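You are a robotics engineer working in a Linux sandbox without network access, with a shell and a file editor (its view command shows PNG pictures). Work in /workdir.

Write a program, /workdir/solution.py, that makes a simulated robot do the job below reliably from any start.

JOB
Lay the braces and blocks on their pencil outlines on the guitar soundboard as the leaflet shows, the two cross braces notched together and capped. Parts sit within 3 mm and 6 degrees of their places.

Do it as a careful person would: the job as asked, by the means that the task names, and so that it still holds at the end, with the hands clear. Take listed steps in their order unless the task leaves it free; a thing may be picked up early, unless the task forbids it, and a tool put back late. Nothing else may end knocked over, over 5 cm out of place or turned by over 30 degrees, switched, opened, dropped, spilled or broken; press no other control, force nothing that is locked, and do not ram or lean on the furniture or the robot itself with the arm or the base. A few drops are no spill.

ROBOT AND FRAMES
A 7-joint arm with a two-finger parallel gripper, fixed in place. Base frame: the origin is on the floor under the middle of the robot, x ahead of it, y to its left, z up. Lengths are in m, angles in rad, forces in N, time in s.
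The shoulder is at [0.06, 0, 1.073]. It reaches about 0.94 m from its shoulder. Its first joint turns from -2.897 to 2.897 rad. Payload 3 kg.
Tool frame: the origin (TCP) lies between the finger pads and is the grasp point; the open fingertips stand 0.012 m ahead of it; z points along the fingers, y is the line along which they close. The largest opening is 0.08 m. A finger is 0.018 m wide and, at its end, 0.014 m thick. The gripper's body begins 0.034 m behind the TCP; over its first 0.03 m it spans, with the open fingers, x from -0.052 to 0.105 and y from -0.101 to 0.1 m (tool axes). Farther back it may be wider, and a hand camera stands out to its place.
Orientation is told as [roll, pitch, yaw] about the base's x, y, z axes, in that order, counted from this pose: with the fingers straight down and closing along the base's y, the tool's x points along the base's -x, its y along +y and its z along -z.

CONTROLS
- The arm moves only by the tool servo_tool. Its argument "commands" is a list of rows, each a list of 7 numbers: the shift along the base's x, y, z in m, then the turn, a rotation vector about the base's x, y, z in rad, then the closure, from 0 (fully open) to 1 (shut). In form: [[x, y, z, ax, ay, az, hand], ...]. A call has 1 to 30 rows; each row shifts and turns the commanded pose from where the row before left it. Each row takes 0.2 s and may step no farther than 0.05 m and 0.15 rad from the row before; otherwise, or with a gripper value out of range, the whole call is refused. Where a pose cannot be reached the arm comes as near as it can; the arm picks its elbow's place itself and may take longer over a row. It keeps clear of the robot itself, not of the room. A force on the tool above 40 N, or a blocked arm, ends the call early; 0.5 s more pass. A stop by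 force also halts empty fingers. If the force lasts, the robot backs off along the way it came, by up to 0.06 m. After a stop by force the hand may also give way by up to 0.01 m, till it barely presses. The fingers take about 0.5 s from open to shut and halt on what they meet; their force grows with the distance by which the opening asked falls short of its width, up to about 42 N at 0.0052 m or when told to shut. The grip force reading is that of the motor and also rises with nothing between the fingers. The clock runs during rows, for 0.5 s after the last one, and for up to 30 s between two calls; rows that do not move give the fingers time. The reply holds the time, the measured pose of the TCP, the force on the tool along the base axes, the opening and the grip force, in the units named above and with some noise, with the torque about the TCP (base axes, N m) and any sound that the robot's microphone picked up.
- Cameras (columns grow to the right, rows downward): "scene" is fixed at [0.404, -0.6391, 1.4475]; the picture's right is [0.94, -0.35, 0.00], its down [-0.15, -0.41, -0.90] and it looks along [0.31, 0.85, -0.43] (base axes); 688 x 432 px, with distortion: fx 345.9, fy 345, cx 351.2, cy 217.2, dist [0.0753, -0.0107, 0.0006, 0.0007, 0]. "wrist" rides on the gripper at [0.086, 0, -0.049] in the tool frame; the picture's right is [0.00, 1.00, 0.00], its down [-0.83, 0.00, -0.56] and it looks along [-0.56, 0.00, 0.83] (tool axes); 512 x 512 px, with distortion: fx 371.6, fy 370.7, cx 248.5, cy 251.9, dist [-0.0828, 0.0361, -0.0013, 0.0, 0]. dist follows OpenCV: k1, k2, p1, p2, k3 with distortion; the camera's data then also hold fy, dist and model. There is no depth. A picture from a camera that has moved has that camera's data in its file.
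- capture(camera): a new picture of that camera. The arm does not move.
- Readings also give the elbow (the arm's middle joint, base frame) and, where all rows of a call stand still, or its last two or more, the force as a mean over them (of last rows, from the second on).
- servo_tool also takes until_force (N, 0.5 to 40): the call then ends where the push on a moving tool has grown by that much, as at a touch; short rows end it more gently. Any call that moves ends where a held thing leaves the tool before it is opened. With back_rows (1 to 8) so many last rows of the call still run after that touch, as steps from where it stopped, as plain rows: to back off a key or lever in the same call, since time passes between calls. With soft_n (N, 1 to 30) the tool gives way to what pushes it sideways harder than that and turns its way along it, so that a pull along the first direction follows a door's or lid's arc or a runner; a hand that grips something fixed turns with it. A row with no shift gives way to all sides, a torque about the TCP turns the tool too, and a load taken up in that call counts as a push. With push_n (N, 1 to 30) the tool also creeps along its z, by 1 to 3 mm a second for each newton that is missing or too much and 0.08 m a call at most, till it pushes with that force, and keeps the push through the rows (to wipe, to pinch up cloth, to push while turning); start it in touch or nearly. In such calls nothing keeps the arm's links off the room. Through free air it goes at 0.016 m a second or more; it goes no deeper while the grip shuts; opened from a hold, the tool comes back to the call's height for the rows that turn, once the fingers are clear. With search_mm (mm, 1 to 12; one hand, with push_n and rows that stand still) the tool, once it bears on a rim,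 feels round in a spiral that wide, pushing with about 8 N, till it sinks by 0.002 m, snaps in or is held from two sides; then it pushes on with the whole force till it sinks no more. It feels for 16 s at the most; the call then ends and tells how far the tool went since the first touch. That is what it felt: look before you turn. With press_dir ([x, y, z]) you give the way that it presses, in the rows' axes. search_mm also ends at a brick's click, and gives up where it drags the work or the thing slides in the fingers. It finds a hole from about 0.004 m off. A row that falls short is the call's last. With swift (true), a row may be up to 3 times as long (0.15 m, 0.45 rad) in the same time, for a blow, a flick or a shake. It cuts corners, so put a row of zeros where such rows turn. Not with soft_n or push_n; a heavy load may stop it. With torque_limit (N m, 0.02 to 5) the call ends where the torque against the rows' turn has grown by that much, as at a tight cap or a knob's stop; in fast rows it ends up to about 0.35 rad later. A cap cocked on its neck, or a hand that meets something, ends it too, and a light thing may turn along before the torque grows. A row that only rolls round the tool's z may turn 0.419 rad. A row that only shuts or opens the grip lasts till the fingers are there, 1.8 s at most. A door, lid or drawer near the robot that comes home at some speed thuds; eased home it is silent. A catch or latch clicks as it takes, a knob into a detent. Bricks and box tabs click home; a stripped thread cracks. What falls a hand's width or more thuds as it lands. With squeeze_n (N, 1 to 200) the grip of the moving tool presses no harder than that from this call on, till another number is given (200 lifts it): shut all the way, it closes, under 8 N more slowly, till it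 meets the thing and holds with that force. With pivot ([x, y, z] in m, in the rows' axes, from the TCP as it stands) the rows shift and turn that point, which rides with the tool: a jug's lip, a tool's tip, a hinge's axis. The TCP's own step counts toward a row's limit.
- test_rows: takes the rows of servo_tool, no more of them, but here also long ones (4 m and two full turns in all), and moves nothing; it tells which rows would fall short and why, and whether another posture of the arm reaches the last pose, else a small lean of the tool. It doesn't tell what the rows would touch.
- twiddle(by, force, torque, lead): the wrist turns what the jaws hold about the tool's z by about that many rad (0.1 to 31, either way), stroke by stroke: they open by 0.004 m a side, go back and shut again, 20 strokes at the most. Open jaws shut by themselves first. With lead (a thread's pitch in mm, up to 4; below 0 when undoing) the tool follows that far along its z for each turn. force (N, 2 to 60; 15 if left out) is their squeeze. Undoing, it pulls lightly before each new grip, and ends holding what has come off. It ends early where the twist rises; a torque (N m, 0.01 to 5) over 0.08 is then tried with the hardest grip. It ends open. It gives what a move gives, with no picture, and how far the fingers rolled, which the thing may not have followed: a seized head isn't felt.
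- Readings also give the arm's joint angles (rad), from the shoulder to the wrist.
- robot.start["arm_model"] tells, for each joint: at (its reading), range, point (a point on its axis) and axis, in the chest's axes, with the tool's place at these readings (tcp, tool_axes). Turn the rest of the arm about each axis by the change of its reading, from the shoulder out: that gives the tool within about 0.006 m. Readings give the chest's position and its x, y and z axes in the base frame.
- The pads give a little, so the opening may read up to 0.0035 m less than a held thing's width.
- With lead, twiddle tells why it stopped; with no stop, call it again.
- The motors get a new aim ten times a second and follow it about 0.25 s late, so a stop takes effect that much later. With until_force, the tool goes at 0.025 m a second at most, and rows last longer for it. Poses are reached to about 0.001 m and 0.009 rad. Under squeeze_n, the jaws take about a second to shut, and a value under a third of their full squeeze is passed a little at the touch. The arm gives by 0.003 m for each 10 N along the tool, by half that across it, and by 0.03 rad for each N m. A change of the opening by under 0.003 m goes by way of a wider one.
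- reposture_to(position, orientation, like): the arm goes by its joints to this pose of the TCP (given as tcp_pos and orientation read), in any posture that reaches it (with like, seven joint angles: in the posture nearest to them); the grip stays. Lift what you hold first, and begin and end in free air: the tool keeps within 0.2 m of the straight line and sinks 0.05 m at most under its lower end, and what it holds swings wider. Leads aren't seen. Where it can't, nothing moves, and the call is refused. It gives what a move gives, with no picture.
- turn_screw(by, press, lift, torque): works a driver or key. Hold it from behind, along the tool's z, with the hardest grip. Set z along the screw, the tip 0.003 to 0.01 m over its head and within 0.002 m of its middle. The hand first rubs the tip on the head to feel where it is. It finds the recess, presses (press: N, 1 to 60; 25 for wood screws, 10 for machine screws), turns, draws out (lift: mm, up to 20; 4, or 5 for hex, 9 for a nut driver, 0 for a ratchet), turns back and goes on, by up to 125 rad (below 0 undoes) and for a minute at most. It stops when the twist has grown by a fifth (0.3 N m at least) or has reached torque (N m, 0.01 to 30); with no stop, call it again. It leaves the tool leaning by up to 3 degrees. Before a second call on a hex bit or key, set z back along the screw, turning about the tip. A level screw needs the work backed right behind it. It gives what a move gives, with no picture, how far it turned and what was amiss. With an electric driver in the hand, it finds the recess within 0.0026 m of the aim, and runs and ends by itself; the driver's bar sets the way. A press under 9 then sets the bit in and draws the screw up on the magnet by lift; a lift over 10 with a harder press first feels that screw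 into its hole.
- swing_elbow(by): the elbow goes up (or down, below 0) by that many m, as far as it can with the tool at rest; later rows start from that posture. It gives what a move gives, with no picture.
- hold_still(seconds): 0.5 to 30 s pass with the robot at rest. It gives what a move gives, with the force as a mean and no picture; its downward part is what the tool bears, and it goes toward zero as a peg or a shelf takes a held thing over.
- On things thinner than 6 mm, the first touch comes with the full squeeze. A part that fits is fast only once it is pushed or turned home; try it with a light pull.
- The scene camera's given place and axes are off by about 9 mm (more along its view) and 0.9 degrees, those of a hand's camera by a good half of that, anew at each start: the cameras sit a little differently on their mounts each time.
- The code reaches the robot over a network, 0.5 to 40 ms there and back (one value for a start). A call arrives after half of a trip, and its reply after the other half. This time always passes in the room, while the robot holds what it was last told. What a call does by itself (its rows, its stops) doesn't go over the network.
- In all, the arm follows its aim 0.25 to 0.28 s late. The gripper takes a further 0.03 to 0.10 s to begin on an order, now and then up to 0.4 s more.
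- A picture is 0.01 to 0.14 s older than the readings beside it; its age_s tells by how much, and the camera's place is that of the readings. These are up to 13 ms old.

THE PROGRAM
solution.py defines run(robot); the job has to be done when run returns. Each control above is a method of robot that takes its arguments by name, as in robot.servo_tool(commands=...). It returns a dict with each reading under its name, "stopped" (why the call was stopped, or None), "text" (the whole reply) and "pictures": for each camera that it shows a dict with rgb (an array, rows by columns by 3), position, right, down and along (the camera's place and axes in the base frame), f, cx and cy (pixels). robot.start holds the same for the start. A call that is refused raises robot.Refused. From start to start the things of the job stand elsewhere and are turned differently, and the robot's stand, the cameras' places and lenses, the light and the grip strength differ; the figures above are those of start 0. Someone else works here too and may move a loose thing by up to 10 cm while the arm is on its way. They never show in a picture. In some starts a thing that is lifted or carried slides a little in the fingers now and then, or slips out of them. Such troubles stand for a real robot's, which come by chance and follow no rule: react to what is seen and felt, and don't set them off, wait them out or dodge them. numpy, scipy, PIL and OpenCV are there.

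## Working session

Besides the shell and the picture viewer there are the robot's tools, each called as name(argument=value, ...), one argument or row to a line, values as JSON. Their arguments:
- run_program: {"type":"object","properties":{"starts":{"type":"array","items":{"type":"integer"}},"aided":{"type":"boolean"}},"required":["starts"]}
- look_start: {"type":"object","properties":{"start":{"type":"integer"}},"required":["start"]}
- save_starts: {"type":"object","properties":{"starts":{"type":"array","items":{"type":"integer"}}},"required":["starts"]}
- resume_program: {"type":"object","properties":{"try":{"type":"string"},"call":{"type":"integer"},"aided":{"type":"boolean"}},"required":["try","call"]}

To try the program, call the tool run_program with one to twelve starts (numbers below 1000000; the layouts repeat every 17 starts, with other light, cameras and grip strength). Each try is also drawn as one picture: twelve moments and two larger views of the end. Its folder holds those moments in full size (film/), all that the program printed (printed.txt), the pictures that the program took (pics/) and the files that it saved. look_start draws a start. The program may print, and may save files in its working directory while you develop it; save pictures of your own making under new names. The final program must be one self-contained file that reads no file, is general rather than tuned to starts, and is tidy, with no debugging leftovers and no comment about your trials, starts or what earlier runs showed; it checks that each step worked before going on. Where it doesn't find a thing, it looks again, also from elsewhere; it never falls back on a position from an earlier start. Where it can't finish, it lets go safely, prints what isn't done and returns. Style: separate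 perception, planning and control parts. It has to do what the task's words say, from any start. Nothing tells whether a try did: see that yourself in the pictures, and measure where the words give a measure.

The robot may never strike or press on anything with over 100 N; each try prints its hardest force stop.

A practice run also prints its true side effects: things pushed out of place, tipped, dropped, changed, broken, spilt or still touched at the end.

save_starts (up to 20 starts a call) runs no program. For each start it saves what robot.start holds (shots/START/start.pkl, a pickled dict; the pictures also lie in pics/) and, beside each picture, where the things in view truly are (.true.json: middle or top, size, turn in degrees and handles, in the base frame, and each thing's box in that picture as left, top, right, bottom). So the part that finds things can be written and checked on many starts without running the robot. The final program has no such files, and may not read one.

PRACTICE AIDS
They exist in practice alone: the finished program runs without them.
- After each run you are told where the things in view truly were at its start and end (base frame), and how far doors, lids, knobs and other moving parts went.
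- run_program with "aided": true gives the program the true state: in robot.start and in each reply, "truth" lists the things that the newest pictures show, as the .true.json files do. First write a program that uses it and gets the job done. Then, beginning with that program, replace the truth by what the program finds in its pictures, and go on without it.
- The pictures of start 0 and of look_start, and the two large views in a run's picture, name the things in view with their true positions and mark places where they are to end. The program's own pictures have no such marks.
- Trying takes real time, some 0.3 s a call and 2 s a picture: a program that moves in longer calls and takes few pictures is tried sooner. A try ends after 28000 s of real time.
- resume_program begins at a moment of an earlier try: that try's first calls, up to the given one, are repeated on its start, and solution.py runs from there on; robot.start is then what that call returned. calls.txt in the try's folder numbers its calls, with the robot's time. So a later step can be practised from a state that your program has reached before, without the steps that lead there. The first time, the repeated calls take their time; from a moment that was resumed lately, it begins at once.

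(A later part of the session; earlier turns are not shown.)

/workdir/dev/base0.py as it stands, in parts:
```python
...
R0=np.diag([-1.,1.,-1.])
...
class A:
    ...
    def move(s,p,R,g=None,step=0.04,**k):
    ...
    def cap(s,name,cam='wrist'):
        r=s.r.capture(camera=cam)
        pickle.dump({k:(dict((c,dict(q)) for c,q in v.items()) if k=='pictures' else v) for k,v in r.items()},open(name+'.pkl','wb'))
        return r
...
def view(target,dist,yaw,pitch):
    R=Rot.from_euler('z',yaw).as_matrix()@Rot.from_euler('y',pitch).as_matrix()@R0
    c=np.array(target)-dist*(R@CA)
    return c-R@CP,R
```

View /workdir/v/a5.png

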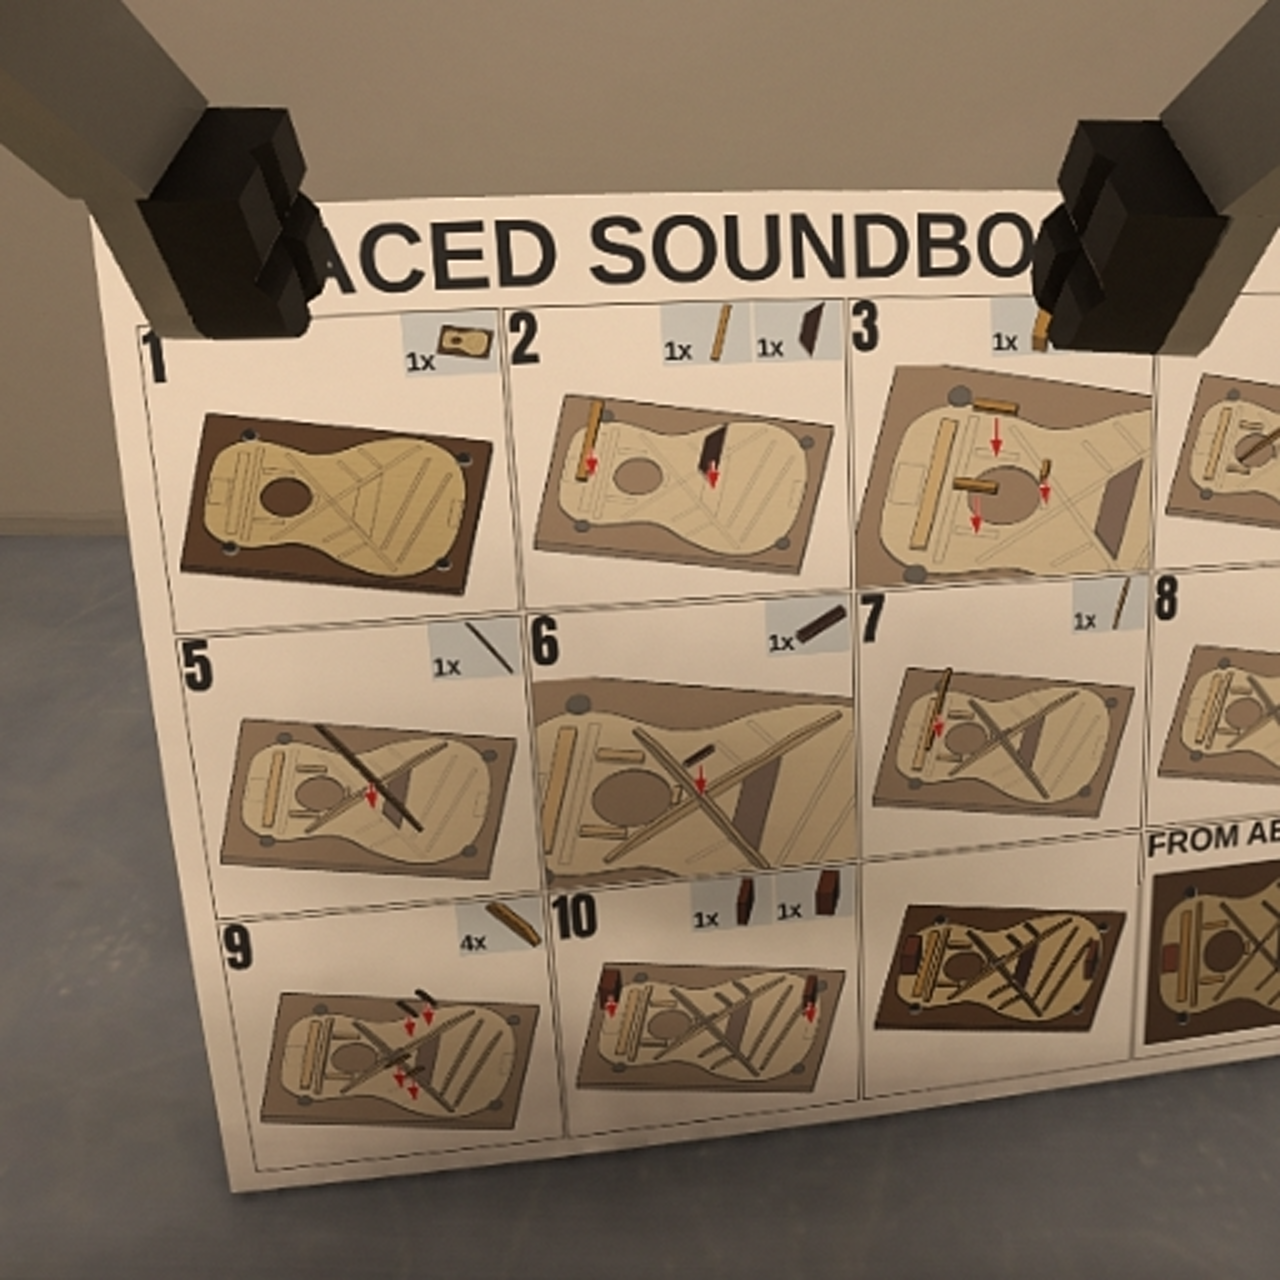

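View /workdir/v/a1.png

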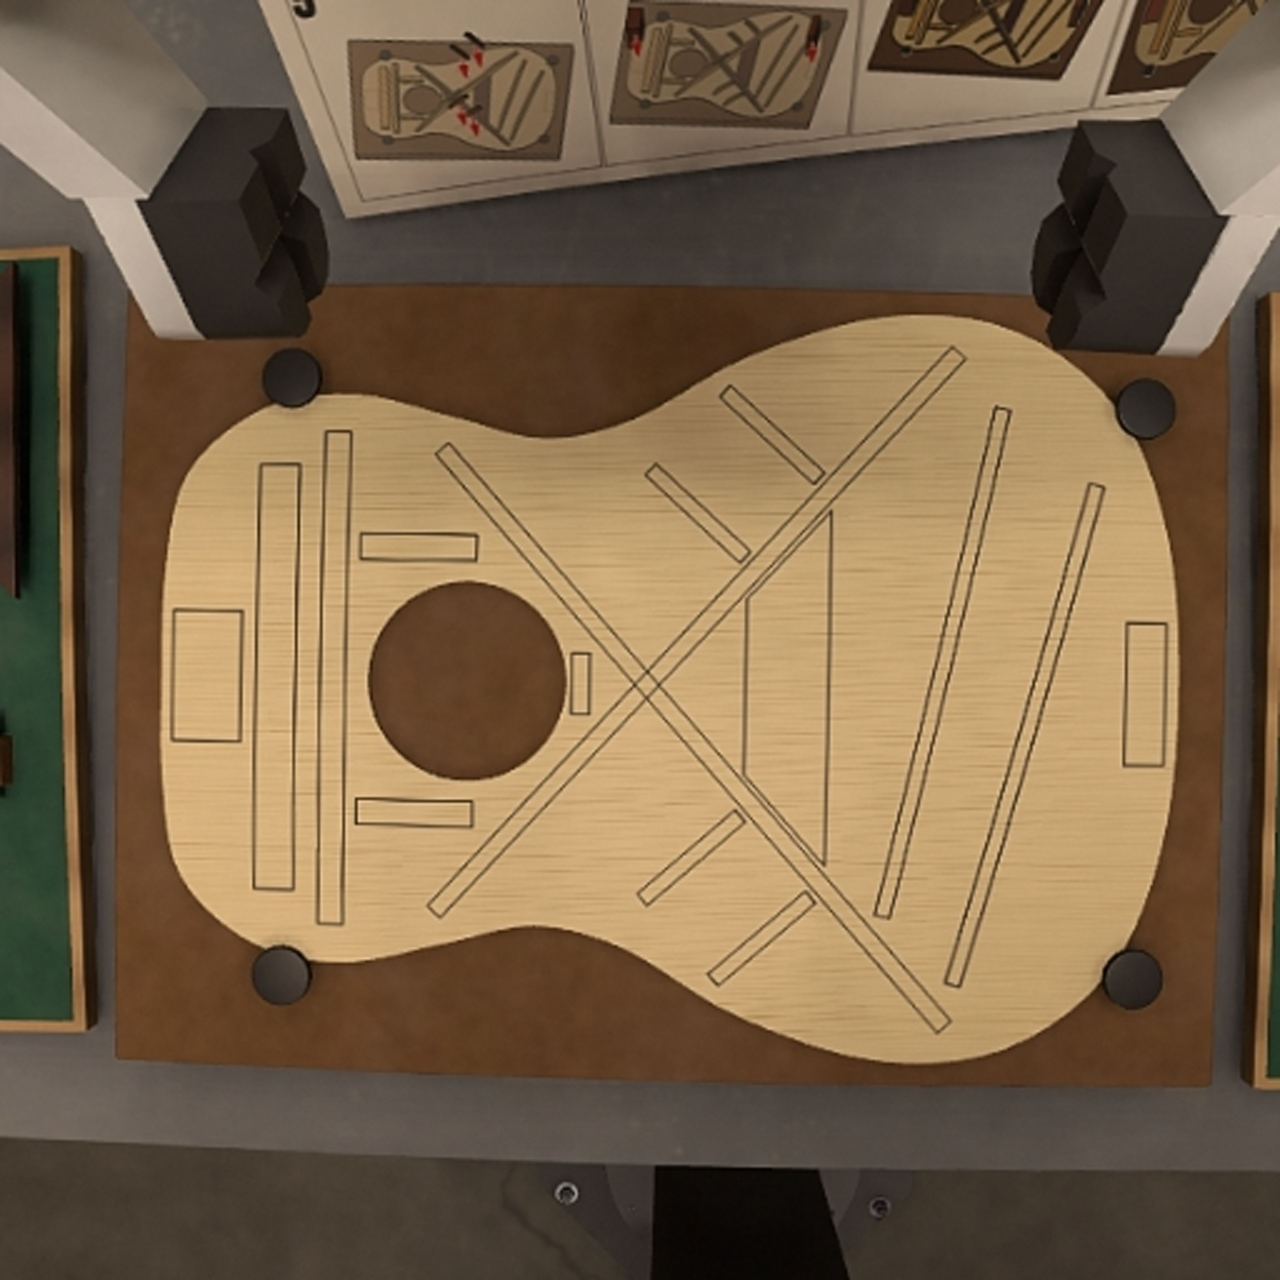

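```bash
cd /workdir; cat > dev/u.py <<'E'
import numpy as np,cv2,pickle
def load(f,cam='wrist'):
    d=pickle.load(open(f,'rb')); return d['pictures'][cam]
def K(p): return np.array([[p['f'],0,p['cx']],[0,p['fy'],p['cy']],[0,0,1.]])
def Rc(p): return np.array([p['right'],p['down'],p['along']]).T
def ray(p,uv):
    n=cv2.undistortPoints(np.array(uv,float).reshape(-1,1,2),K(p),np.array(p['dist'],float)).reshape(-1,2)
    return np.c_[n,np.ones(len(n))]@Rc(p).T
def onz(p,uv,z):
    r=ray(p,uv); return p['position']+r*((z-p['position'][2])/r[:,2:3])
def proj(p,X):
    x=(np.array(X,float).reshape(-1,3)-p['position'])@Rc(p)
    return cv2.projectPoints(x,np.zeros(3),np.zeros(3),K(p),np.array(p['dist'],float))[0].reshape(-1,2)
def tri(obs):
    A=np.zeros((3,3));b=np.zeros(3)
    for p,uv in obs:
        r=ray(p,uv)[0];r/=np.linalg.norm(r);M=np.eye(3)-np.outer(r,r);A+=M;b+=M@p['position']
    return np.linalg.solve(A,b)
E
python3 - <<'E'
import sys;sys.path.insert(0,'dev')
from u import *
a1=load('runs/003_start4/a1.pkl');a5=load('runs/003_start4/a5.pkl')
f=lambda x,y:(511-(x+.5)/2.5+.5,511-(y+.5)/2.5+.5)
for o in [((348,217),(231,1191)),((604,166),(566,1135)),((850,134),(862,1099)),((1092,108),(1134,1058)),((348,42),(280,992)),((612,3+8),(604,963))]:
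    print(tri([(a1,f(*o[0])),(a5,f(*o[1]))]))
print(a5['position'],ray(a5,[f(90,200)]))
print(onz(a1,[f(640,683),f(117,1057),f(1212,1084)],0.76))
print(a1['position'],a1['along'],a1['right'],a1['down'],a1['age_s'])
E
```

```text
[0.7212549  0.20304405 0.76977602]
[0.75248923 0.10574995 0.74369201]
[ 0.78041507 -0.00275554  0.71547587]
[ 0.80226002 -0.12031637  0.70249541]
[0.75346446 0.18350227 0.82742647]
[0.83870177 0.10098735 0.71560432]
[0.6162 0.0794 1.0666] [[ 1.09518718  0.63712613 -0.23322038]]
[[ 0.53740585  0.08584899  0.76      ]
 [ 0.38577214  0.2960525   0.76      ]
 [ 0.37663605 -0.1438028   0.76      ]]
[0.5515 0.0779 1.1197] [-0.0019  0.0039 -1.    ] [-0.0028  1.      0.004 ] [ 1.      0.0028 -0.0018] 0.053
```

```bash
cd /workdir; python3 - <<'E'
import sys;sys.path.insert(0,'dev')
from u import *
a1=load('runs/003_start4/a1.pkl');a5=load('runs/003_start4/a5.pkl');a0=load('runs/003_start4/a0.pkl');a4=load('runs/003_start4/a4.pkl')
import pickle
sc=pickle.load(open('shots/4/start.pkl','rb'))['pictures']['scene']
f=lambda x,y:(511-(x+.5)/2.5+.5,511-(y+.5)/2.5+.5)
print(onz(a1,[f(348,217),f(1092,118)],0.742), onz(a5,[f(231,1191),f(1280,1060)],0.742))
print(tri([(a5,f(90,200)),(sc,(274,969-864))]))
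print(onz(sc,[(309,1075-864),(402,1030-864)],0.742))
# is the layout similar over starts: leaflet corners from scene pictures
E
cat dev/base0.py > solution.py; cat >> solution.py <<'E'
def run(robot):
    a=A(robot)
    a.move([0.55,0.08,1.05],R0)
    i=0
    for y,x,z in [(0.15,0.835,0.90),(0.05,0.845,0.90),(-0.04,0.85,0.90),(-0.04,0.81,0.82),(0.05,0.80,0.82),(0.15,0.79,0.82)]:
        a.move(*view([x,y,z],0.19,0,-0.3)); a.cap('l%d'%i); i+=1
    a.move([0.55,0.08,1.05],R0)
    a.move([0.5,0.4,1.0],R0)
    i=0
    for t,d,yaw,pit in [([0.6,0.42,0.76],0.2,0,0.598),([0.45,0.45,0.76],0.2,0,0.598),([0.52,0.5,0.76],0.3,0,0.598),
        ([0.52,0.55,0.75],0.24,np.pi/2,-0.25),([0.5,0.38,0.76],0.17,np.pi/2,-0.25),([0.62,0.38,0.76],0.17,np.pi/2,-0.25),([0.52,0.57,0.75],0.16,np.pi/2,-0.25),([0.52,0.48,0.76],0.16,np.pi/2,-0.25),([0.39,0.54,0.745],0.15,np.pi/2,-0.25)]:
        p,R=view(t,d,yaw,pit); print(p)
        if p[2]<0.79: continue
        a.move(p,R); a.cap('m%d'%i); i+=1
    a.move([0.5,0.4,1.0],R0)
    a.move([0.5,-0.25,1.0],R0)
    i=0
    for t,d,yaw,pit in [([0.58,-0.27,0.76],0.22,0,0.598),([0.42,-0.27,0.76],0.22,0,0.598),([0.72,-0.25,0.76],0.25,0,0.598),
        ([0.59,-0.28,0.76],0.22,-np.pi/2,-0.25),([0.58,-0.2,0.757],0.15,-np.pi/2,-0.25),([0.40,-0.3,0.78],0.2,-np.pi/2,-0.25),([0.74,-0.23,0.78],0.2,-np.pi/2,-0.25)]:
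        p,R=view(t,d,yaw,pit); print(p)
        if p[2]<0.79: continue
        a.move(p,R); a.cap('n%d'%i); i+=1
    a.move([0.5,-0.25,1.0],R0)
E
```

```text
[[ 0.7311519   0.20886473  0.742     ]
 [ 0.77564833 -0.10327464  0.742     ]] [[ 0.73444833  0.21897731  0.742     ]
 [ 0.77886026 -0.15155214  0.742     ]]
[0.89200233 0.23905071 1.01105442]
[[ 0.76562263  0.23563587  0.742     ]
 [ 0.8025443  -0.18266546  0.742     ]]
```

run_program(
  starts=[4],
)

```text
start 4: the program ran to its end; ended at 54 s after 50 calls; force stops 0; side effects: none; picture: runs/004_start4/film.png
truly, at the start (base frame, m): rosewood bridge plate middle [0.632, 0.362, 0.762], turned -88.0 degrees; wide flat brace middle [0.616, 0.407, 0.762], turned 2.0 degrees; soundhole strip middle [0.484, 0.402, 0.763], turned 2.0 degrees; soundhole strip middle [0.414, 0.399, 0.763], turned 2.0 degrees; short soundhole block middle [0.388, 0.538, 0.744], turned -178.0 degrees; lower cross brace middle [0.509, 0.475, 0.76], turned -5.0 degrees; upper cross brace middle [0.518, 0.574, 0.747], turned -177.0 degrees; rosewood lap cap middle [0.498, 0.356, 0.762], turned 2.0 degrees; thick upper bar middle [0.592, -0.337, 0.76], turned 0.0 degrees; long tone bar middle [0.592, -0.295, 0.758], turned 0.0 degrees; long tone bar middle [0.592, -0.253, 0.758], turned 0.0 degrees; neck block middle [0.396, -0.303, 0.78], turned 61.0 degrees; tail block middle [0.74, -0.229, 0.768], turned -90.0 degrees; finger brace middle [0.657, -0.199, 0.757], turned 0.0 degrees; finger brace middle [0.577, -0.199, 0.757], turned 0.0 degrees; finger brace middle [0.497, -0.199, 0.757], turned 0.0 degrees
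truly, at the end (base frame, m): rosewood bridge plate middle [0.632, 0.362, 0.762], turned -88.0 degrees; wide flat brace middle [0.616, 0.407, 0.762], turned 2.0 degrees; soundhole strip middle [0.484, 0.402, 0.763], turned 2.0 degrees; soundhole strip middle [0.414, 0.399, 0.763], turned 2.0 degrees; short soundhole block middle [0.388, 0.538, 0.744], turned -178.0 degrees; lower cross brace middle [0.509, 0.475, 0.76], turned -5.0 degrees; upper cross brace middle [0.518, 0.574, 0.747], turned -177.0 degrees; rosewood lap cap middle [0.498, 0.356, 0.762], turned 2.0 degrees; thick upper bar middle [0.592, -0.337, 0.76], turned 0.0 degrees; long tone bar middle [0.592, -0.295, 0.758], turned 0.0 degrees; long tone bar middle [0.592, -0.253, 0.758], turned 0.0 degrees; neck block middle [0.396, -0.303, 0.78], turned 61.0 degrees; tail block middle [0.74, -0.229, 0.768], turned -90.0 degrees; finger brace middle [0.657, -0.199, 0.757], turned 0.0 degrees; finger brace middle [0.577, -0.199, 0.757], turned 0.0 degrees; finger brace middle [0.497, -0.199, 0.757], turned 0.0 degrees
1.569] None [-0.098, 0.431, 0.712, 2.347, -0.073, 0.298, -0.955] 23.2 []
[0.62       0.3480229  0.84632848]
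move [0.62   0.348  0.8463] -> [0.6065, 0.347, 0.8576] [0.004, -0.299, 1.57] None [-0.052, 0.639, 0.602, 1.953, -0.147, 0.517, -1.018] 24.5 []
[0.52       0.54551857 0.82970916]
move [0.52   0.5455 0.8297] -> [0.5087, 0.5462, 0.8382] [0.0, -0.297, 1.567] None [0.419, 0.773, 0.48, 1.744, -0.243, 0.487, -0.621] 26.2 []
[0.52       0.45551857 0.83970916]
move [0.52   0.4555 0.8397] -> [0.5085, 0.455, 0.8483] [-0.001, -0.302, 1.571] None [0.202, 0.614, 0.562, 2.03, -0.195, 0.391, -0.747] 27.4 []
[0.39       0.52301424 0.81808984]
move [0.39   0.523  0.8181] -> [0.3768, 0.524, 0.8261] [-0.002, -0.298, 1.567] None [0.515, 0.578, 0.461, 2.149, -0.257, 0.236, -0.445] 28.7 []
move [0.5 0.4 1. ] -> [0.4883, 0.3978, 1.0103] [0.003, -0.05, -0.007] None [0.599, 0.154, 0.162, 2.047, -0.073, 0.906, 0.812] 31.6 []
move [ 0.5  -0.25  1.  ] -> [0.4882, -0.2492, 1.0084] [-0.002, -0.047, -0.002] None [0.079, -0.117, -0.606, 2.365, -0.059, 0.831, -0.485] 36.2 []
[ 0.62362022 -0.27        0.89108656]
move [ 0.6236 -0.27    0.8911] -> [0.612, -0.2705, 0.9008] [0.004, 0.546, -0.002] None [-0.024, 0.775, -0.494, 1.431, 0.099, 1.504, -0.508] 38.6 []
[ 0.46362022 -0.27        0.89108656]
move [ 0.4636 -0.27    0.8911] -> [0.4504, -0.2686, 0.9008] [0.004, 0.546, -0.002] None [0.099, 0.361, -0.632, 2.119, -0.066, 1.203, -0.511] 40.1 []
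[ 0.76363807 -0.25        0.92108662]
move [ 0.7636 -0.25    0.9211] -> [0.7032, -0.2527, 0.9266] [-0.002, 0.546, -0.002] None [-0.216, 1.232, -0.37, 0.464, 0.14, 1.979, -0.412] 42.6 []
[ 0.59       -0.21054456  0.87942509]
move [ 0.59   -0.2105  0.8794] -> [0.5279, -0.2132, 0.8851] [0.004, -0.3, -1.578] None [0.658, 0.351, -1.004, 2.428, 0.019, 0.426, 1.257] 45.9 []
[ 0.58       -0.18301424  0.83008984]
move [ 0.58   -0.183   0.8301] -> [0.5162, -0.1872, 0.8343] [0.0, -0.302, -1.574] None [0.592, 0.442, -0.859, 2.478, 0.112, 0.304, 1.262] 46.8 []
[ 0.4        -0.2455359   0.88618644]
move [ 0.4    -0.2455  0.8862] -> [0.3392, -0.2492, 0.8906] [0.004, -0.297, -1.571] None [1.539, 0.314, -2.1, 2.922, 0.098, 0.22, 0.916] 48.4 []
[ 0.74       -0.1755359   0.88618644]
move [ 0.74   -0.1755  0.8862] -> [0.6767, -0.1787, 0.891] [-0.004, -0.3, -1.574] None [0.501, 0.658, -0.789, 1.909, 0.237, 0.702, 1.232] 50.8 []
move [ 0.5  -0.25  1.  ] -> [0.4376, -0.2531, 1.0035] [0.0, -0.051, 0.007] None [0.319, -0.333, -0.911, 2.492, -0.316, 0.841, -0.367] 53.8 []
```

```bash
cd /workdir; head -c 2500 runs/004_start4/printed.txt; cat > dev/mont.py <<'E'
import sys,pickle,cv2,numpy as np
def mont(ims,cols,out):
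    h=max(i.shape[0] for i in ims);w=max(i.shape[1] for i in ims)
    ims=[np.pad(i,((0,h-i.shape[0]),(0,w-i.shape[1]),(0,0))) for i in ims]
    while len(ims)%cols: ims.append(ims[0]*0)
    cv2.imwrite(out,np.vstack([np.hstack(ims[i:i+cols]) for i in range(0,len(ims),cols)]))
if __name__=='__main__':
    out,cols,sc=sys.argv[1],int(sys.argv[2]),float(sys.argv[3]);ims=[]
    for f in sys.argv[4:]:
        if f.endswith('.pkl'): im=pickle.load(open(f,'rb'))['pictures']['wrist']['rgb'][::-1,::-1,::-1]
        else: im=cv2.imread(f)
        ims.append(cv2.resize(im,None,fx=sc,fy=sc,interpolation=cv2.INTER_CUBIC if sc>1 else cv2.INTER_AREA))
    mont(ims,cols,out)
E
R=runs/004_start4; python3 dev/mont.py v/l.png 2 1.5 $R/l[1245].pkl;  python3 dev/mont.py v/l3.png 2 1.5 $R/l[03].pkl; python3 dev/mont.py v/m.png 3 1 $R/m?.pkl; python3 dev/mont.py v/n.png 3 1 $R/n[012456].pkl
```

```text
move [0.55 0.08 1.05] -> [0.552, 0.0787, 1.0501] [-0.002, 0.004, 0.0] None [0.117, -0.12, 0.042, 2.265, 0.005, 1.0, 0.155] 1.4 []
move [0.7831 0.15   0.9971] -> [0.783, 0.1513, 0.9965] [0.002, -0.295, 0.0] None [0.18, 0.515, 0.042, 1.625, -0.124, 0.716, 0.293] 3.4 []
move [0.7931 0.05   0.9971] -> [0.7919, 0.051, 0.9961] [0.004, -0.296, 0.002] None [0.033, 0.497, 0.044, 1.658, -0.056, 0.691, 0.105] 4.5 []
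move [ 0.7981 -0.04    0.9971] -> [0.7975, -0.0404, 0.9978] [0.004, -0.296, 0.002] None [-0.094, 0.511, 0.044, 1.632, 0.0, 0.703, -0.063] 5.7 []
move [ 0.7581 -0.04    0.9171] -> [0.7591, -0.0397, 0.9163] [0.001, -0.301, 0.0] None [-0.096, 0.52, 0.04, 1.852, 0.0, 0.471, -0.065] 6.9 []
move [0.7481 0.05   0.9171] -> [0.7472, 0.0499, 0.9142] [-0.002, -0.3, -0.002] None [0.065, 0.494, 0.009, 1.901, -0.063, 0.449, 0.126] 8.0 []
move [0.7381 0.15   0.9171] -> [0.7362, 0.1486, 0.9162] [-0.002, -0.3, -0.002] None [0.239, 0.501, -0.021, 1.878, -0.127, 0.471, 0.33] 9.2 []
move [0.55 0.08 1.05] -> [0.5488, 0.0813, 1.0479] [0.0, -0.007, 0.004] None [0.159, -0.133, 0.005, 2.288, -0.002, 0.979, 0.162] 11.1 []
move [0.5 0.4 1. ] -> [0.4997, 0.3996, 0.9984] [-0.002, 0.002, -0.002] None [0.456, 0.223, 0.297, 1.984, -0.079, 0.948, 0.794] 13.4 []
[0.64360832 0.42       0.87108652]
move [0.6436 0.42   0.8711] -> [0.6314, 0.4185, 0.8804] [-0.003, 0.546, -0.002] None [0.469, 1.307, 0.291, 0.445, 0.021, 1.862, 0.614] 15.3 []
[0.49360832 0.45       0.87108652]
move [0.4936 0.45   0.8711] -> [0.4791, 0.449, 0.8803] [-0.005, 0.544, -0.002] None [0.443, 0.698, 0.34, 1.578, 0.148, 1.309, 0.684] 17.1 []
[0.56366783 0.5        0.97108672]
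move [0.5637 0.5    0.9711] -> [0.5516, 0.5002, 0.9809] [0.002, 0.548, 0.0] None [0.538, 0.988, 0.326, 0.798, 0.106, 1.784, 0.78] 18.6 []
[0.52       0.46555322 0.88266373]
move [0.52   0.4656 0.8827] -> [0.5061, 0.4645, 0.8927] [-0.004, -0.3, 1.572] None [0.178, 0.538, 0.614, 2.019, -0.155, 0.475, -0.749] 21.7 []
[0.5        0.3480229  0.84632848]
move [0.5    0.348  0.8463] -> [0.4857, 0.3476, 0.8554] [0.0, -0.3, 1.569] None [-0.098, 0.431, 0.712, 2.347, -0.073, 0.298, -0.955] 23.2 []
[0.62       0.3480229  0.84632848]
move [0.62   0.348  0.8463] -> [0.6065, 0.347, 0.8576] [0.004, -0.299, 1.57] None [-0.052, 0.639, 0.602, 1.953, -0.147, 0.517, -1.018] 24.5 []
[0.52       0.54551857 0.82970916]
move [0.52   0.5455 0.8297] -> [0.5087, 0.5462, 0.8382] [0.0, -0.297, 1.567] None [0.419, 0.773, 0.48, 1.744, -0.243, 0.487, -0.621] 26.2 []
[0.52       0.4
```

View /workdir/v/l.png

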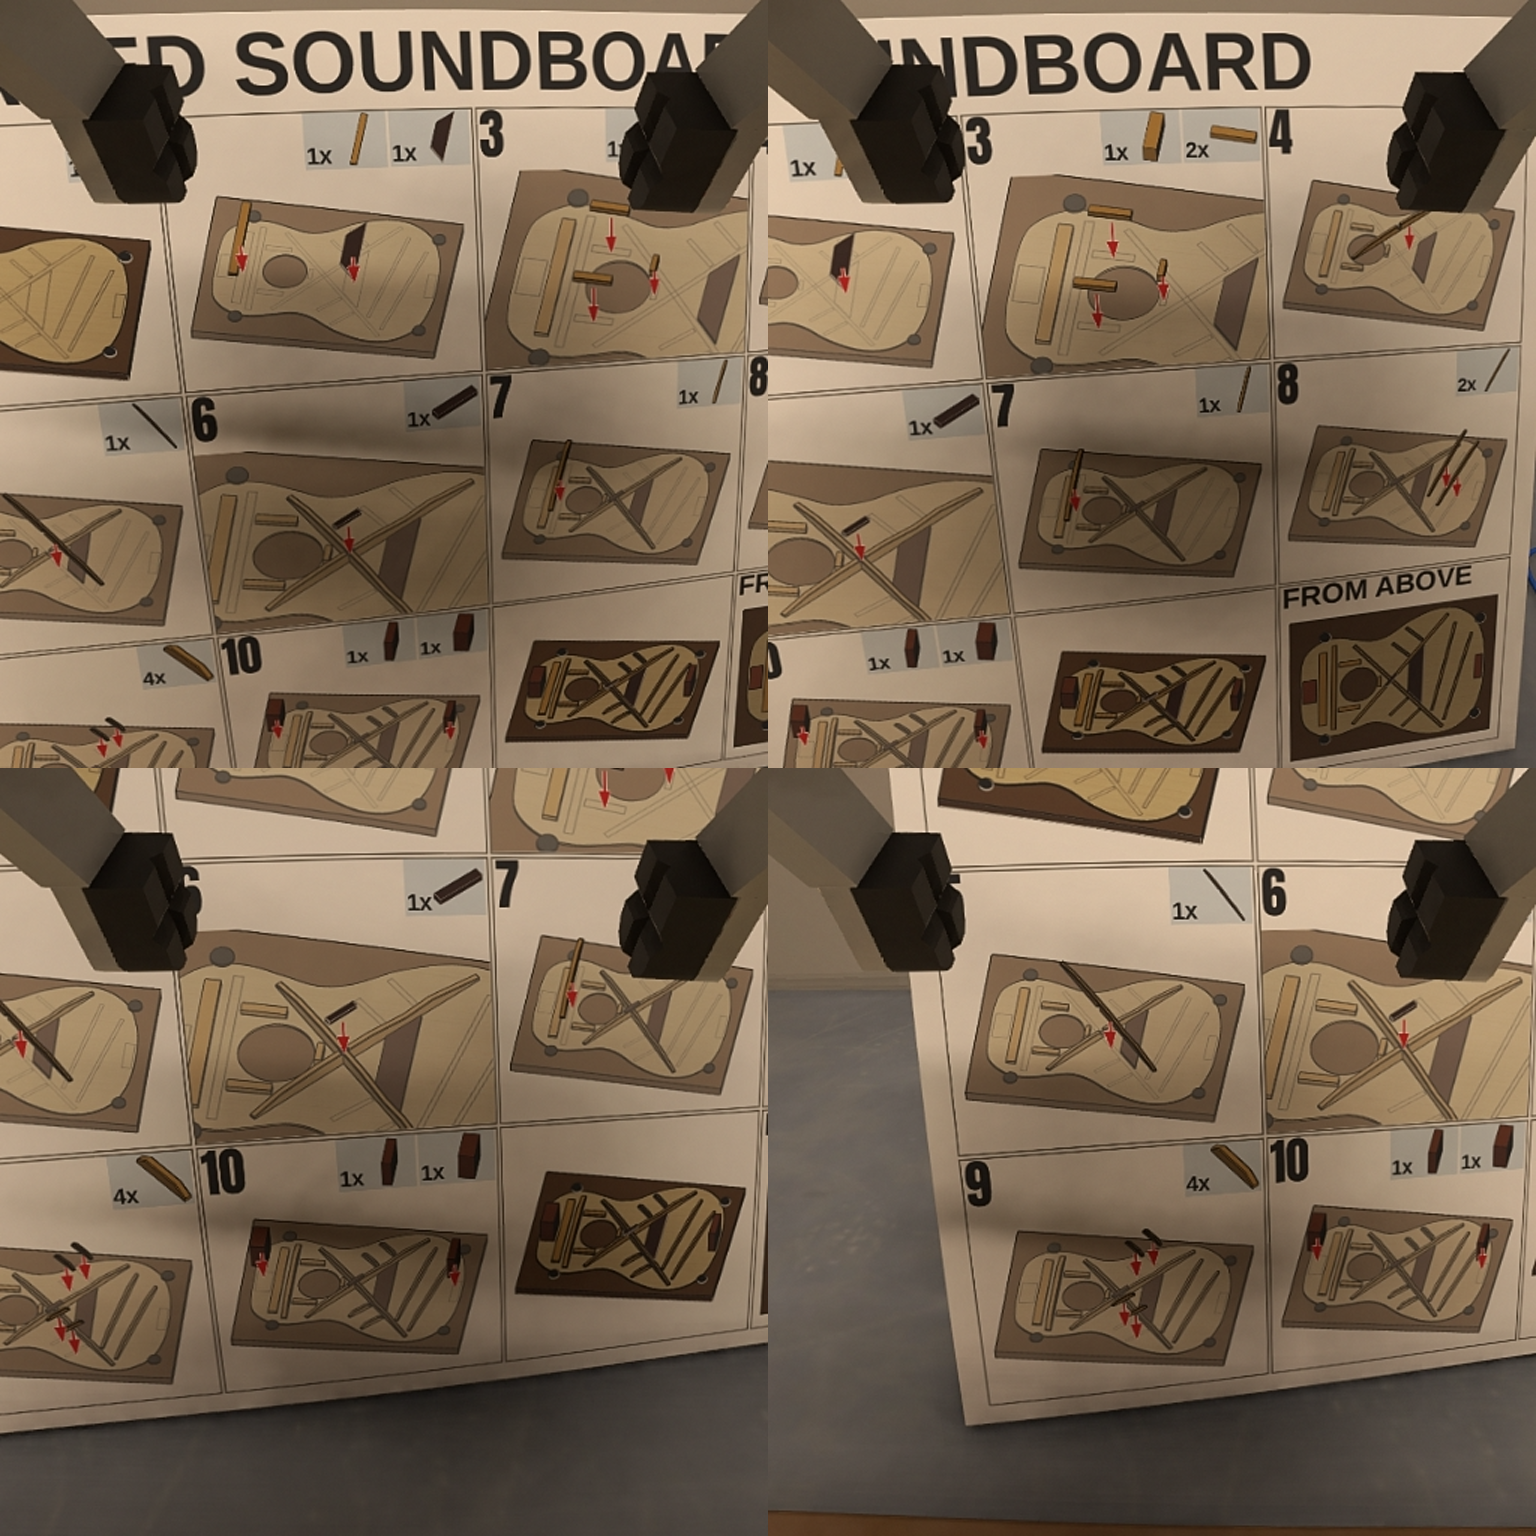

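View /workdir/v/m.png

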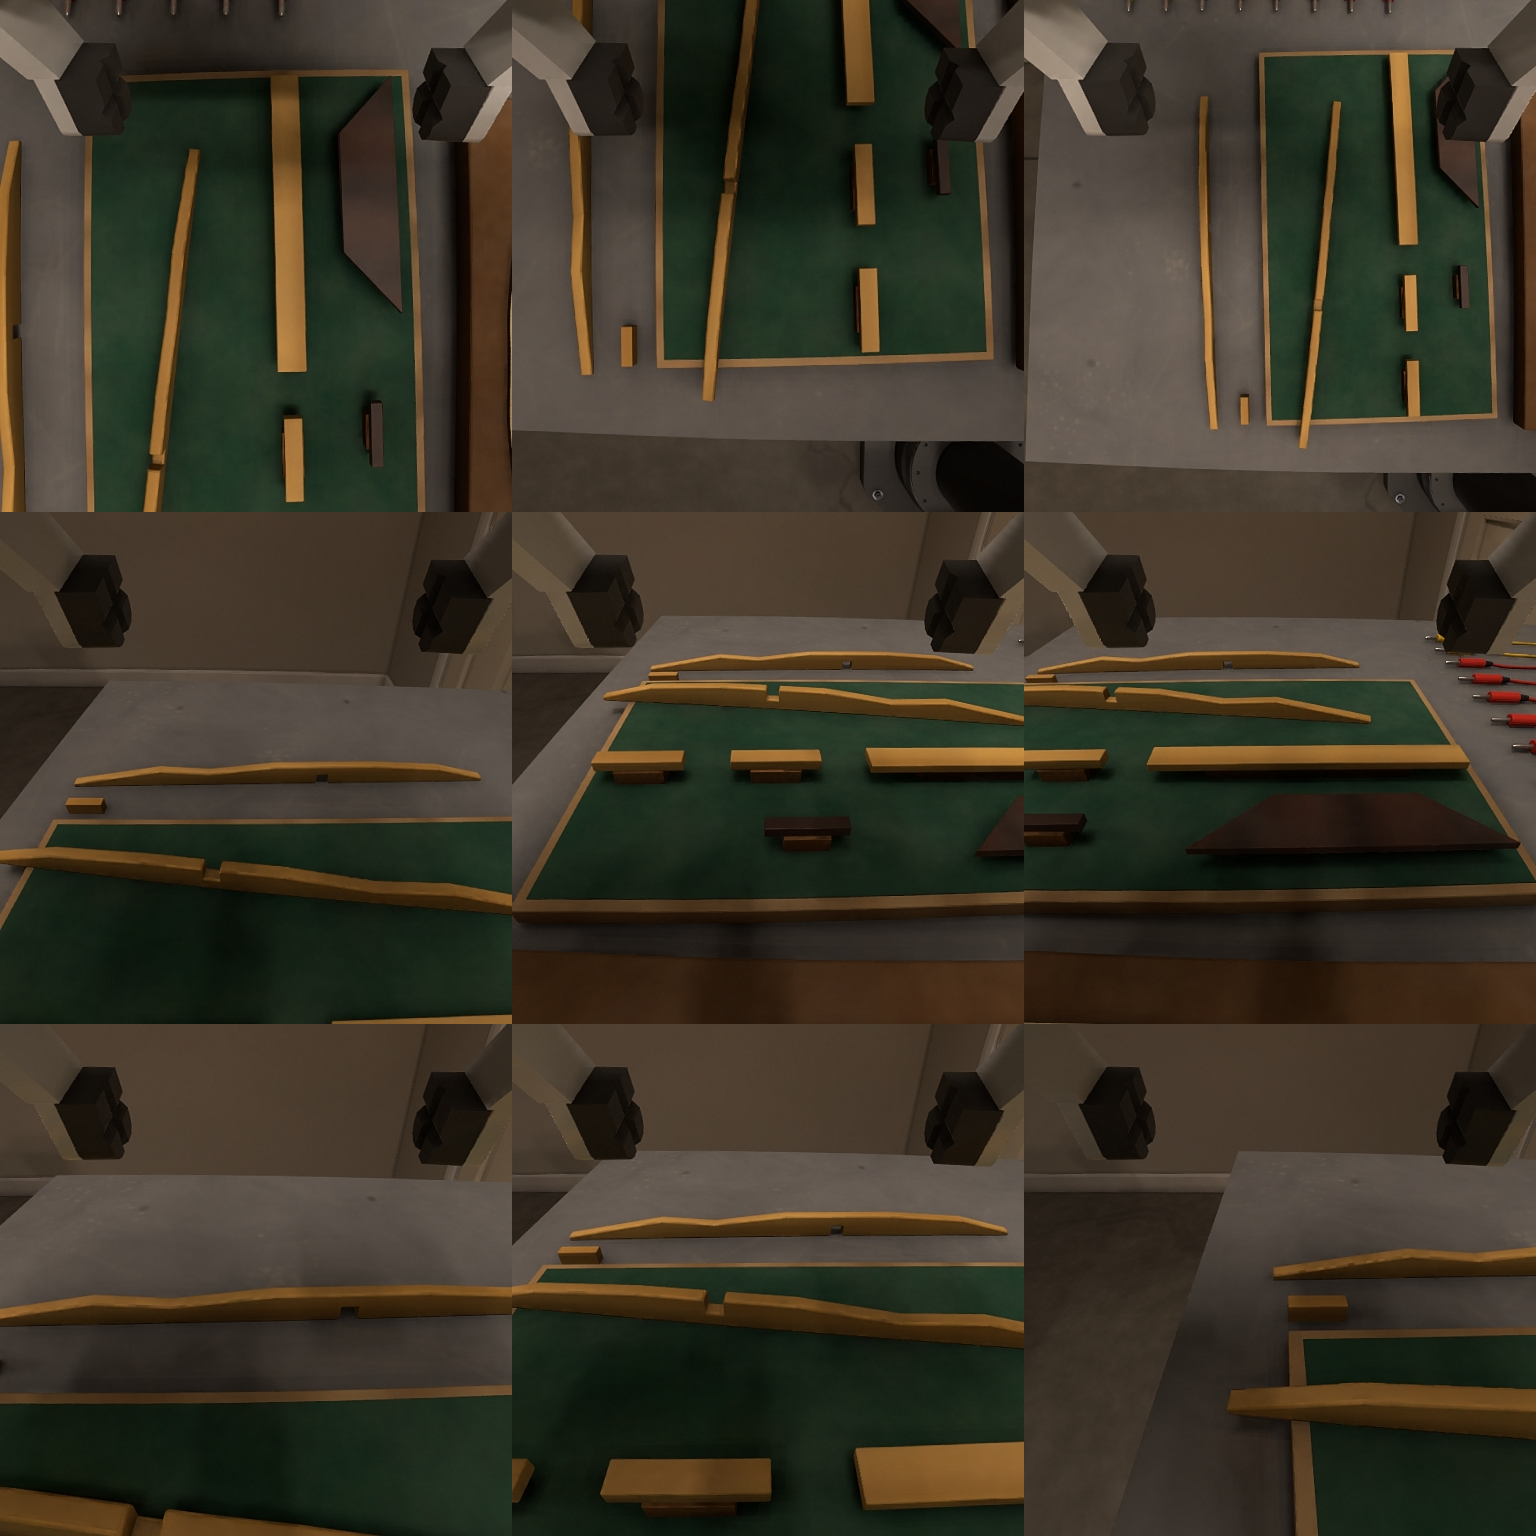

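View /workdir/v/n.png

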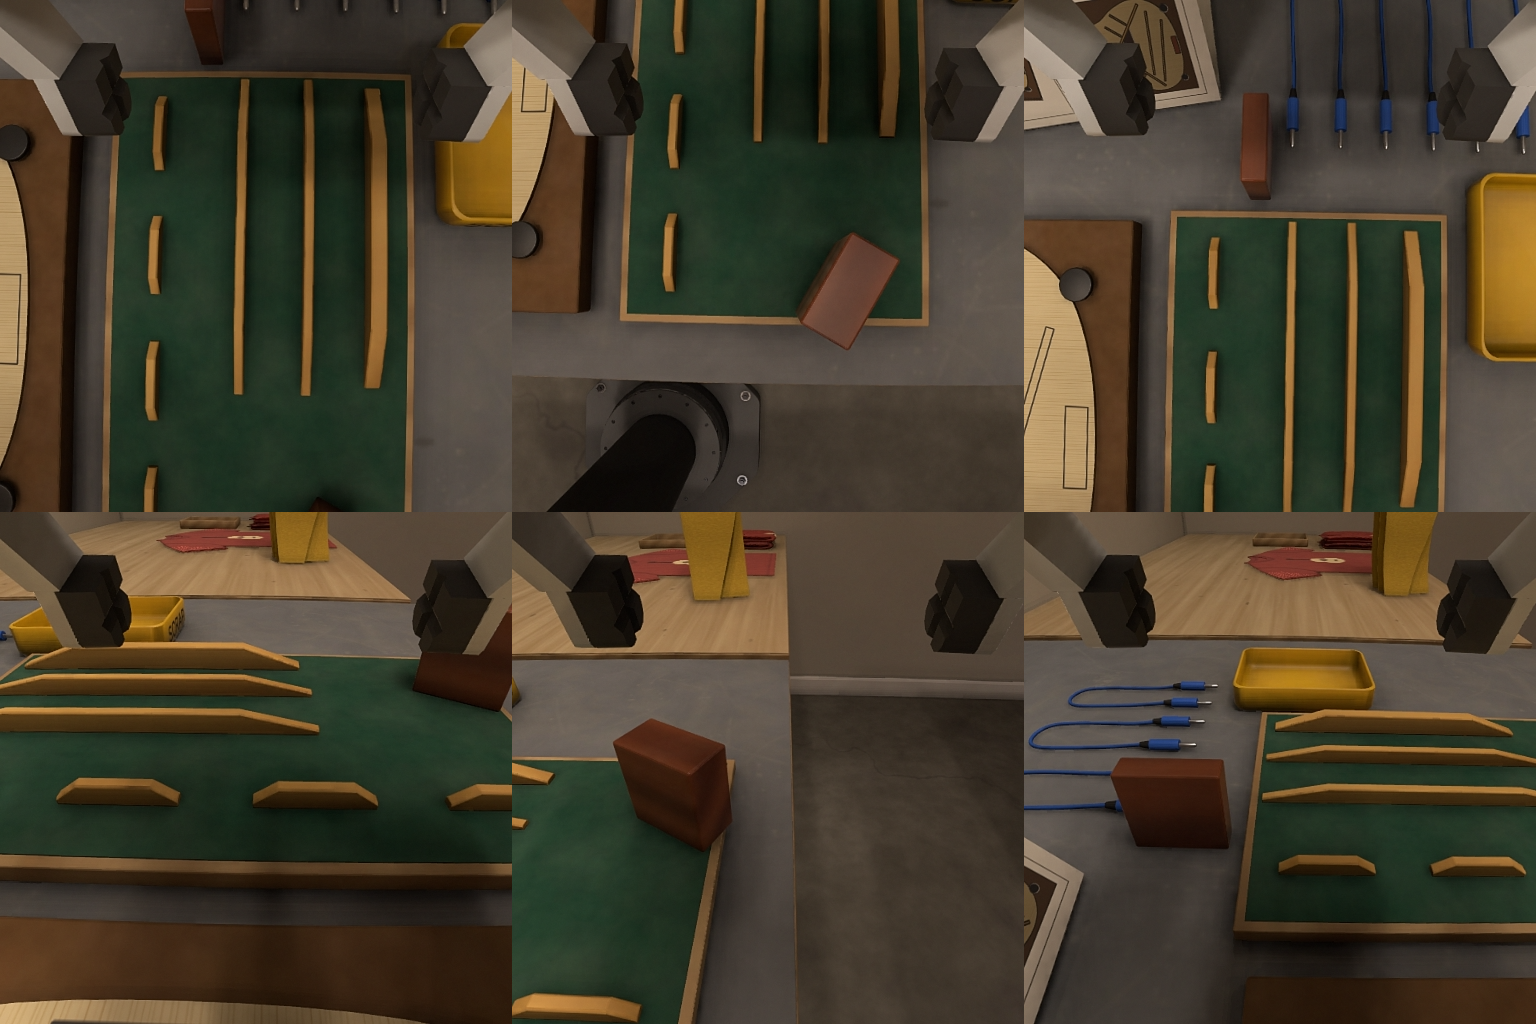

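```bash
cd /workdir; cat > dev/base0.py <<'E'
import numpy as np, cv2, pickle, time
from scipy.spatial.transform import Rotation as Rot
R0=np.diag([-1.,1.,-1.])
def Rof(o): return Rot.from_euler('xyz',o).as_matrix()@R0
class A:
    def __init__(s,r):
        s.r=r; s.last=r.start; s.sync(); s.g=0; s.n=0
    def sync(s):
        s.p=np.array(s.last['tcp_pos']); s.R=Rof(s.last['orientation'])
    def move(s,p,R,g=None,step=0.04,hold=0,**k):
        if g is not None: s.g=g
        p=np.array(p,float); d=p-s.p; w=Rot.from_matrix(R@s.R.T).as_rotvec()
        n=int(max(1,np.ceil(np.linalg.norm(d)/step),np.ceil(np.linalg.norm(w)/0.14)))
        rows=[list(d/n)+list(w/n)+[s.g]]*n+[[0]*6+[s.g]]*hold
        for i in range(0,len(rows),30):
            s.last=s.r.servo_tool(commands=rows[i:i+30],**k)
        s.p=p; s.R=R
        L=s.last
        e=np.array(L['tcp_pos'])-p; er=Rot.from_matrix(Rof(L['orientation'])@R.T).as_rotvec()
        print('move',np.round(p,4),'err',np.round(e*1e3,1),np.round(er*1e3),L['stopped'],L['wrist_force'],L['width'],L['t'])
        if L['stopped'] or np.linalg.norm(e)>0.004: s.sync()
        return s.last
    def cap(s,name,cam='wrist'):
        r=s.r.capture(camera=cam)
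        d={k:(dict((c,dict(q)) for c,q in v.items()) if k=='pictures' else v) for k,v in r.items()}
        d['move']={k:v for k,v in s.last.items() if k!='pictures'}
        pickle.dump(d,open(name+'.pkl','wb'))
        return r
CP=np.array([0.086,0,-0.049]); CA=np.array([-0.5625,0,0.8268])
def view(target,dist,yaw,pitch,roll=0):
    R=Rot.from_euler('z',yaw).as_matrix()@Rot.from_euler('y',pitch).as_matrix()@Rot.from_euler('x',roll).as_matrix()@R0
    c=np.array(target)-dist*(R@CA)
    return c-R@CP,R
E
cat dev/base0.py > solution.py; cat >> solution.py <<'E'
def run(robot):
    a=A(robot)
    t0=time.time()
    a.move([0.5,0.05,1.05],R0)
    i=0
    for t,d,yaw,pit,roll in [([0.54,0.08,.76],.36,0,.6,0),([0.54,0.18,.76],.22,0,.6,0),([0.54,-0.02,.76],.22,0,.6,0),([0.54,0.08,.76],.3,0,0,0),([0.54,0.08,.76],.2,0,0,0),
        ([0.54,0.08,.76],.3,-1.57,0,0),([0.54,0.08,.76],.2,-1.57,0.5,0),([0.54,0.08,.76],.3,-.7,.3,0.3),([0.54,0.08,.76],.3,.7,.3,-.3),([0.54,0.08,.76],.3,1.57,0,0),([0.54,0.08,.76],.2,1.57,0.5,0),([0.54,0.08,.76],.3,3.1,0.2,0),([0.54,0.08,.76],.2,3.1,0.5,0),([0.54,0.08,.76],.3,1.57,0.6,0)]:
        a.move(*view(t,d,yaw,pit,roll),hold=1); a.cap('c%02d'%i); i+=1
    print('wall',time.time()-t0)
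    a.move([0.5,0.05,0.9],R0)
    for k in range(3): a.move(a.p,a.R,hold=2)
    for k in range(6): a.move(a.p+[0.0003,0,0],a.R)
    for k in range(4): a.move(a.p+[0,-0.0005,0],a.R)
    for k in range(4): a.move(a.p,Rot.from_euler('z',0.004).as_matrix()@a.R)
    a.cap('s0','scene')
    a.move([0.5,0.05,0.9],R0,g=0.9); a.cap('f0'); a.move([0.5,0.05,0.9],R0,g=1); a.cap('f1')
    for p in [[0.54,0.0,0.76],[0.42,0.15,0.76],[0.36,0.1,0.74],[0.47,-0.26,0.752]]:
        a.move([p[0],p[1],0.85],R0)
        a.move([p[0],p[1],p[2]+0.012+0.008],R0,hold=2)
        r=a.move([p[0],p[1],p[2]+0.012-0.01],R0,step=0.001,until_force=2); print(r['tcp_pos'])
        r=a.r.hold_still(seconds=0.5); print(r['tcp_pos'],r['wrist_force'])
        a.move([p[0],p[1],0.85],R0)
    print(r['text'])
    print(robot.test_rows(commands=[[0.3,0,0,0,0,0,1],[0.3,0,0,0,0,0,1]]))
    print('wall',time.time()-t0)
E
```

```text
(no output)
```

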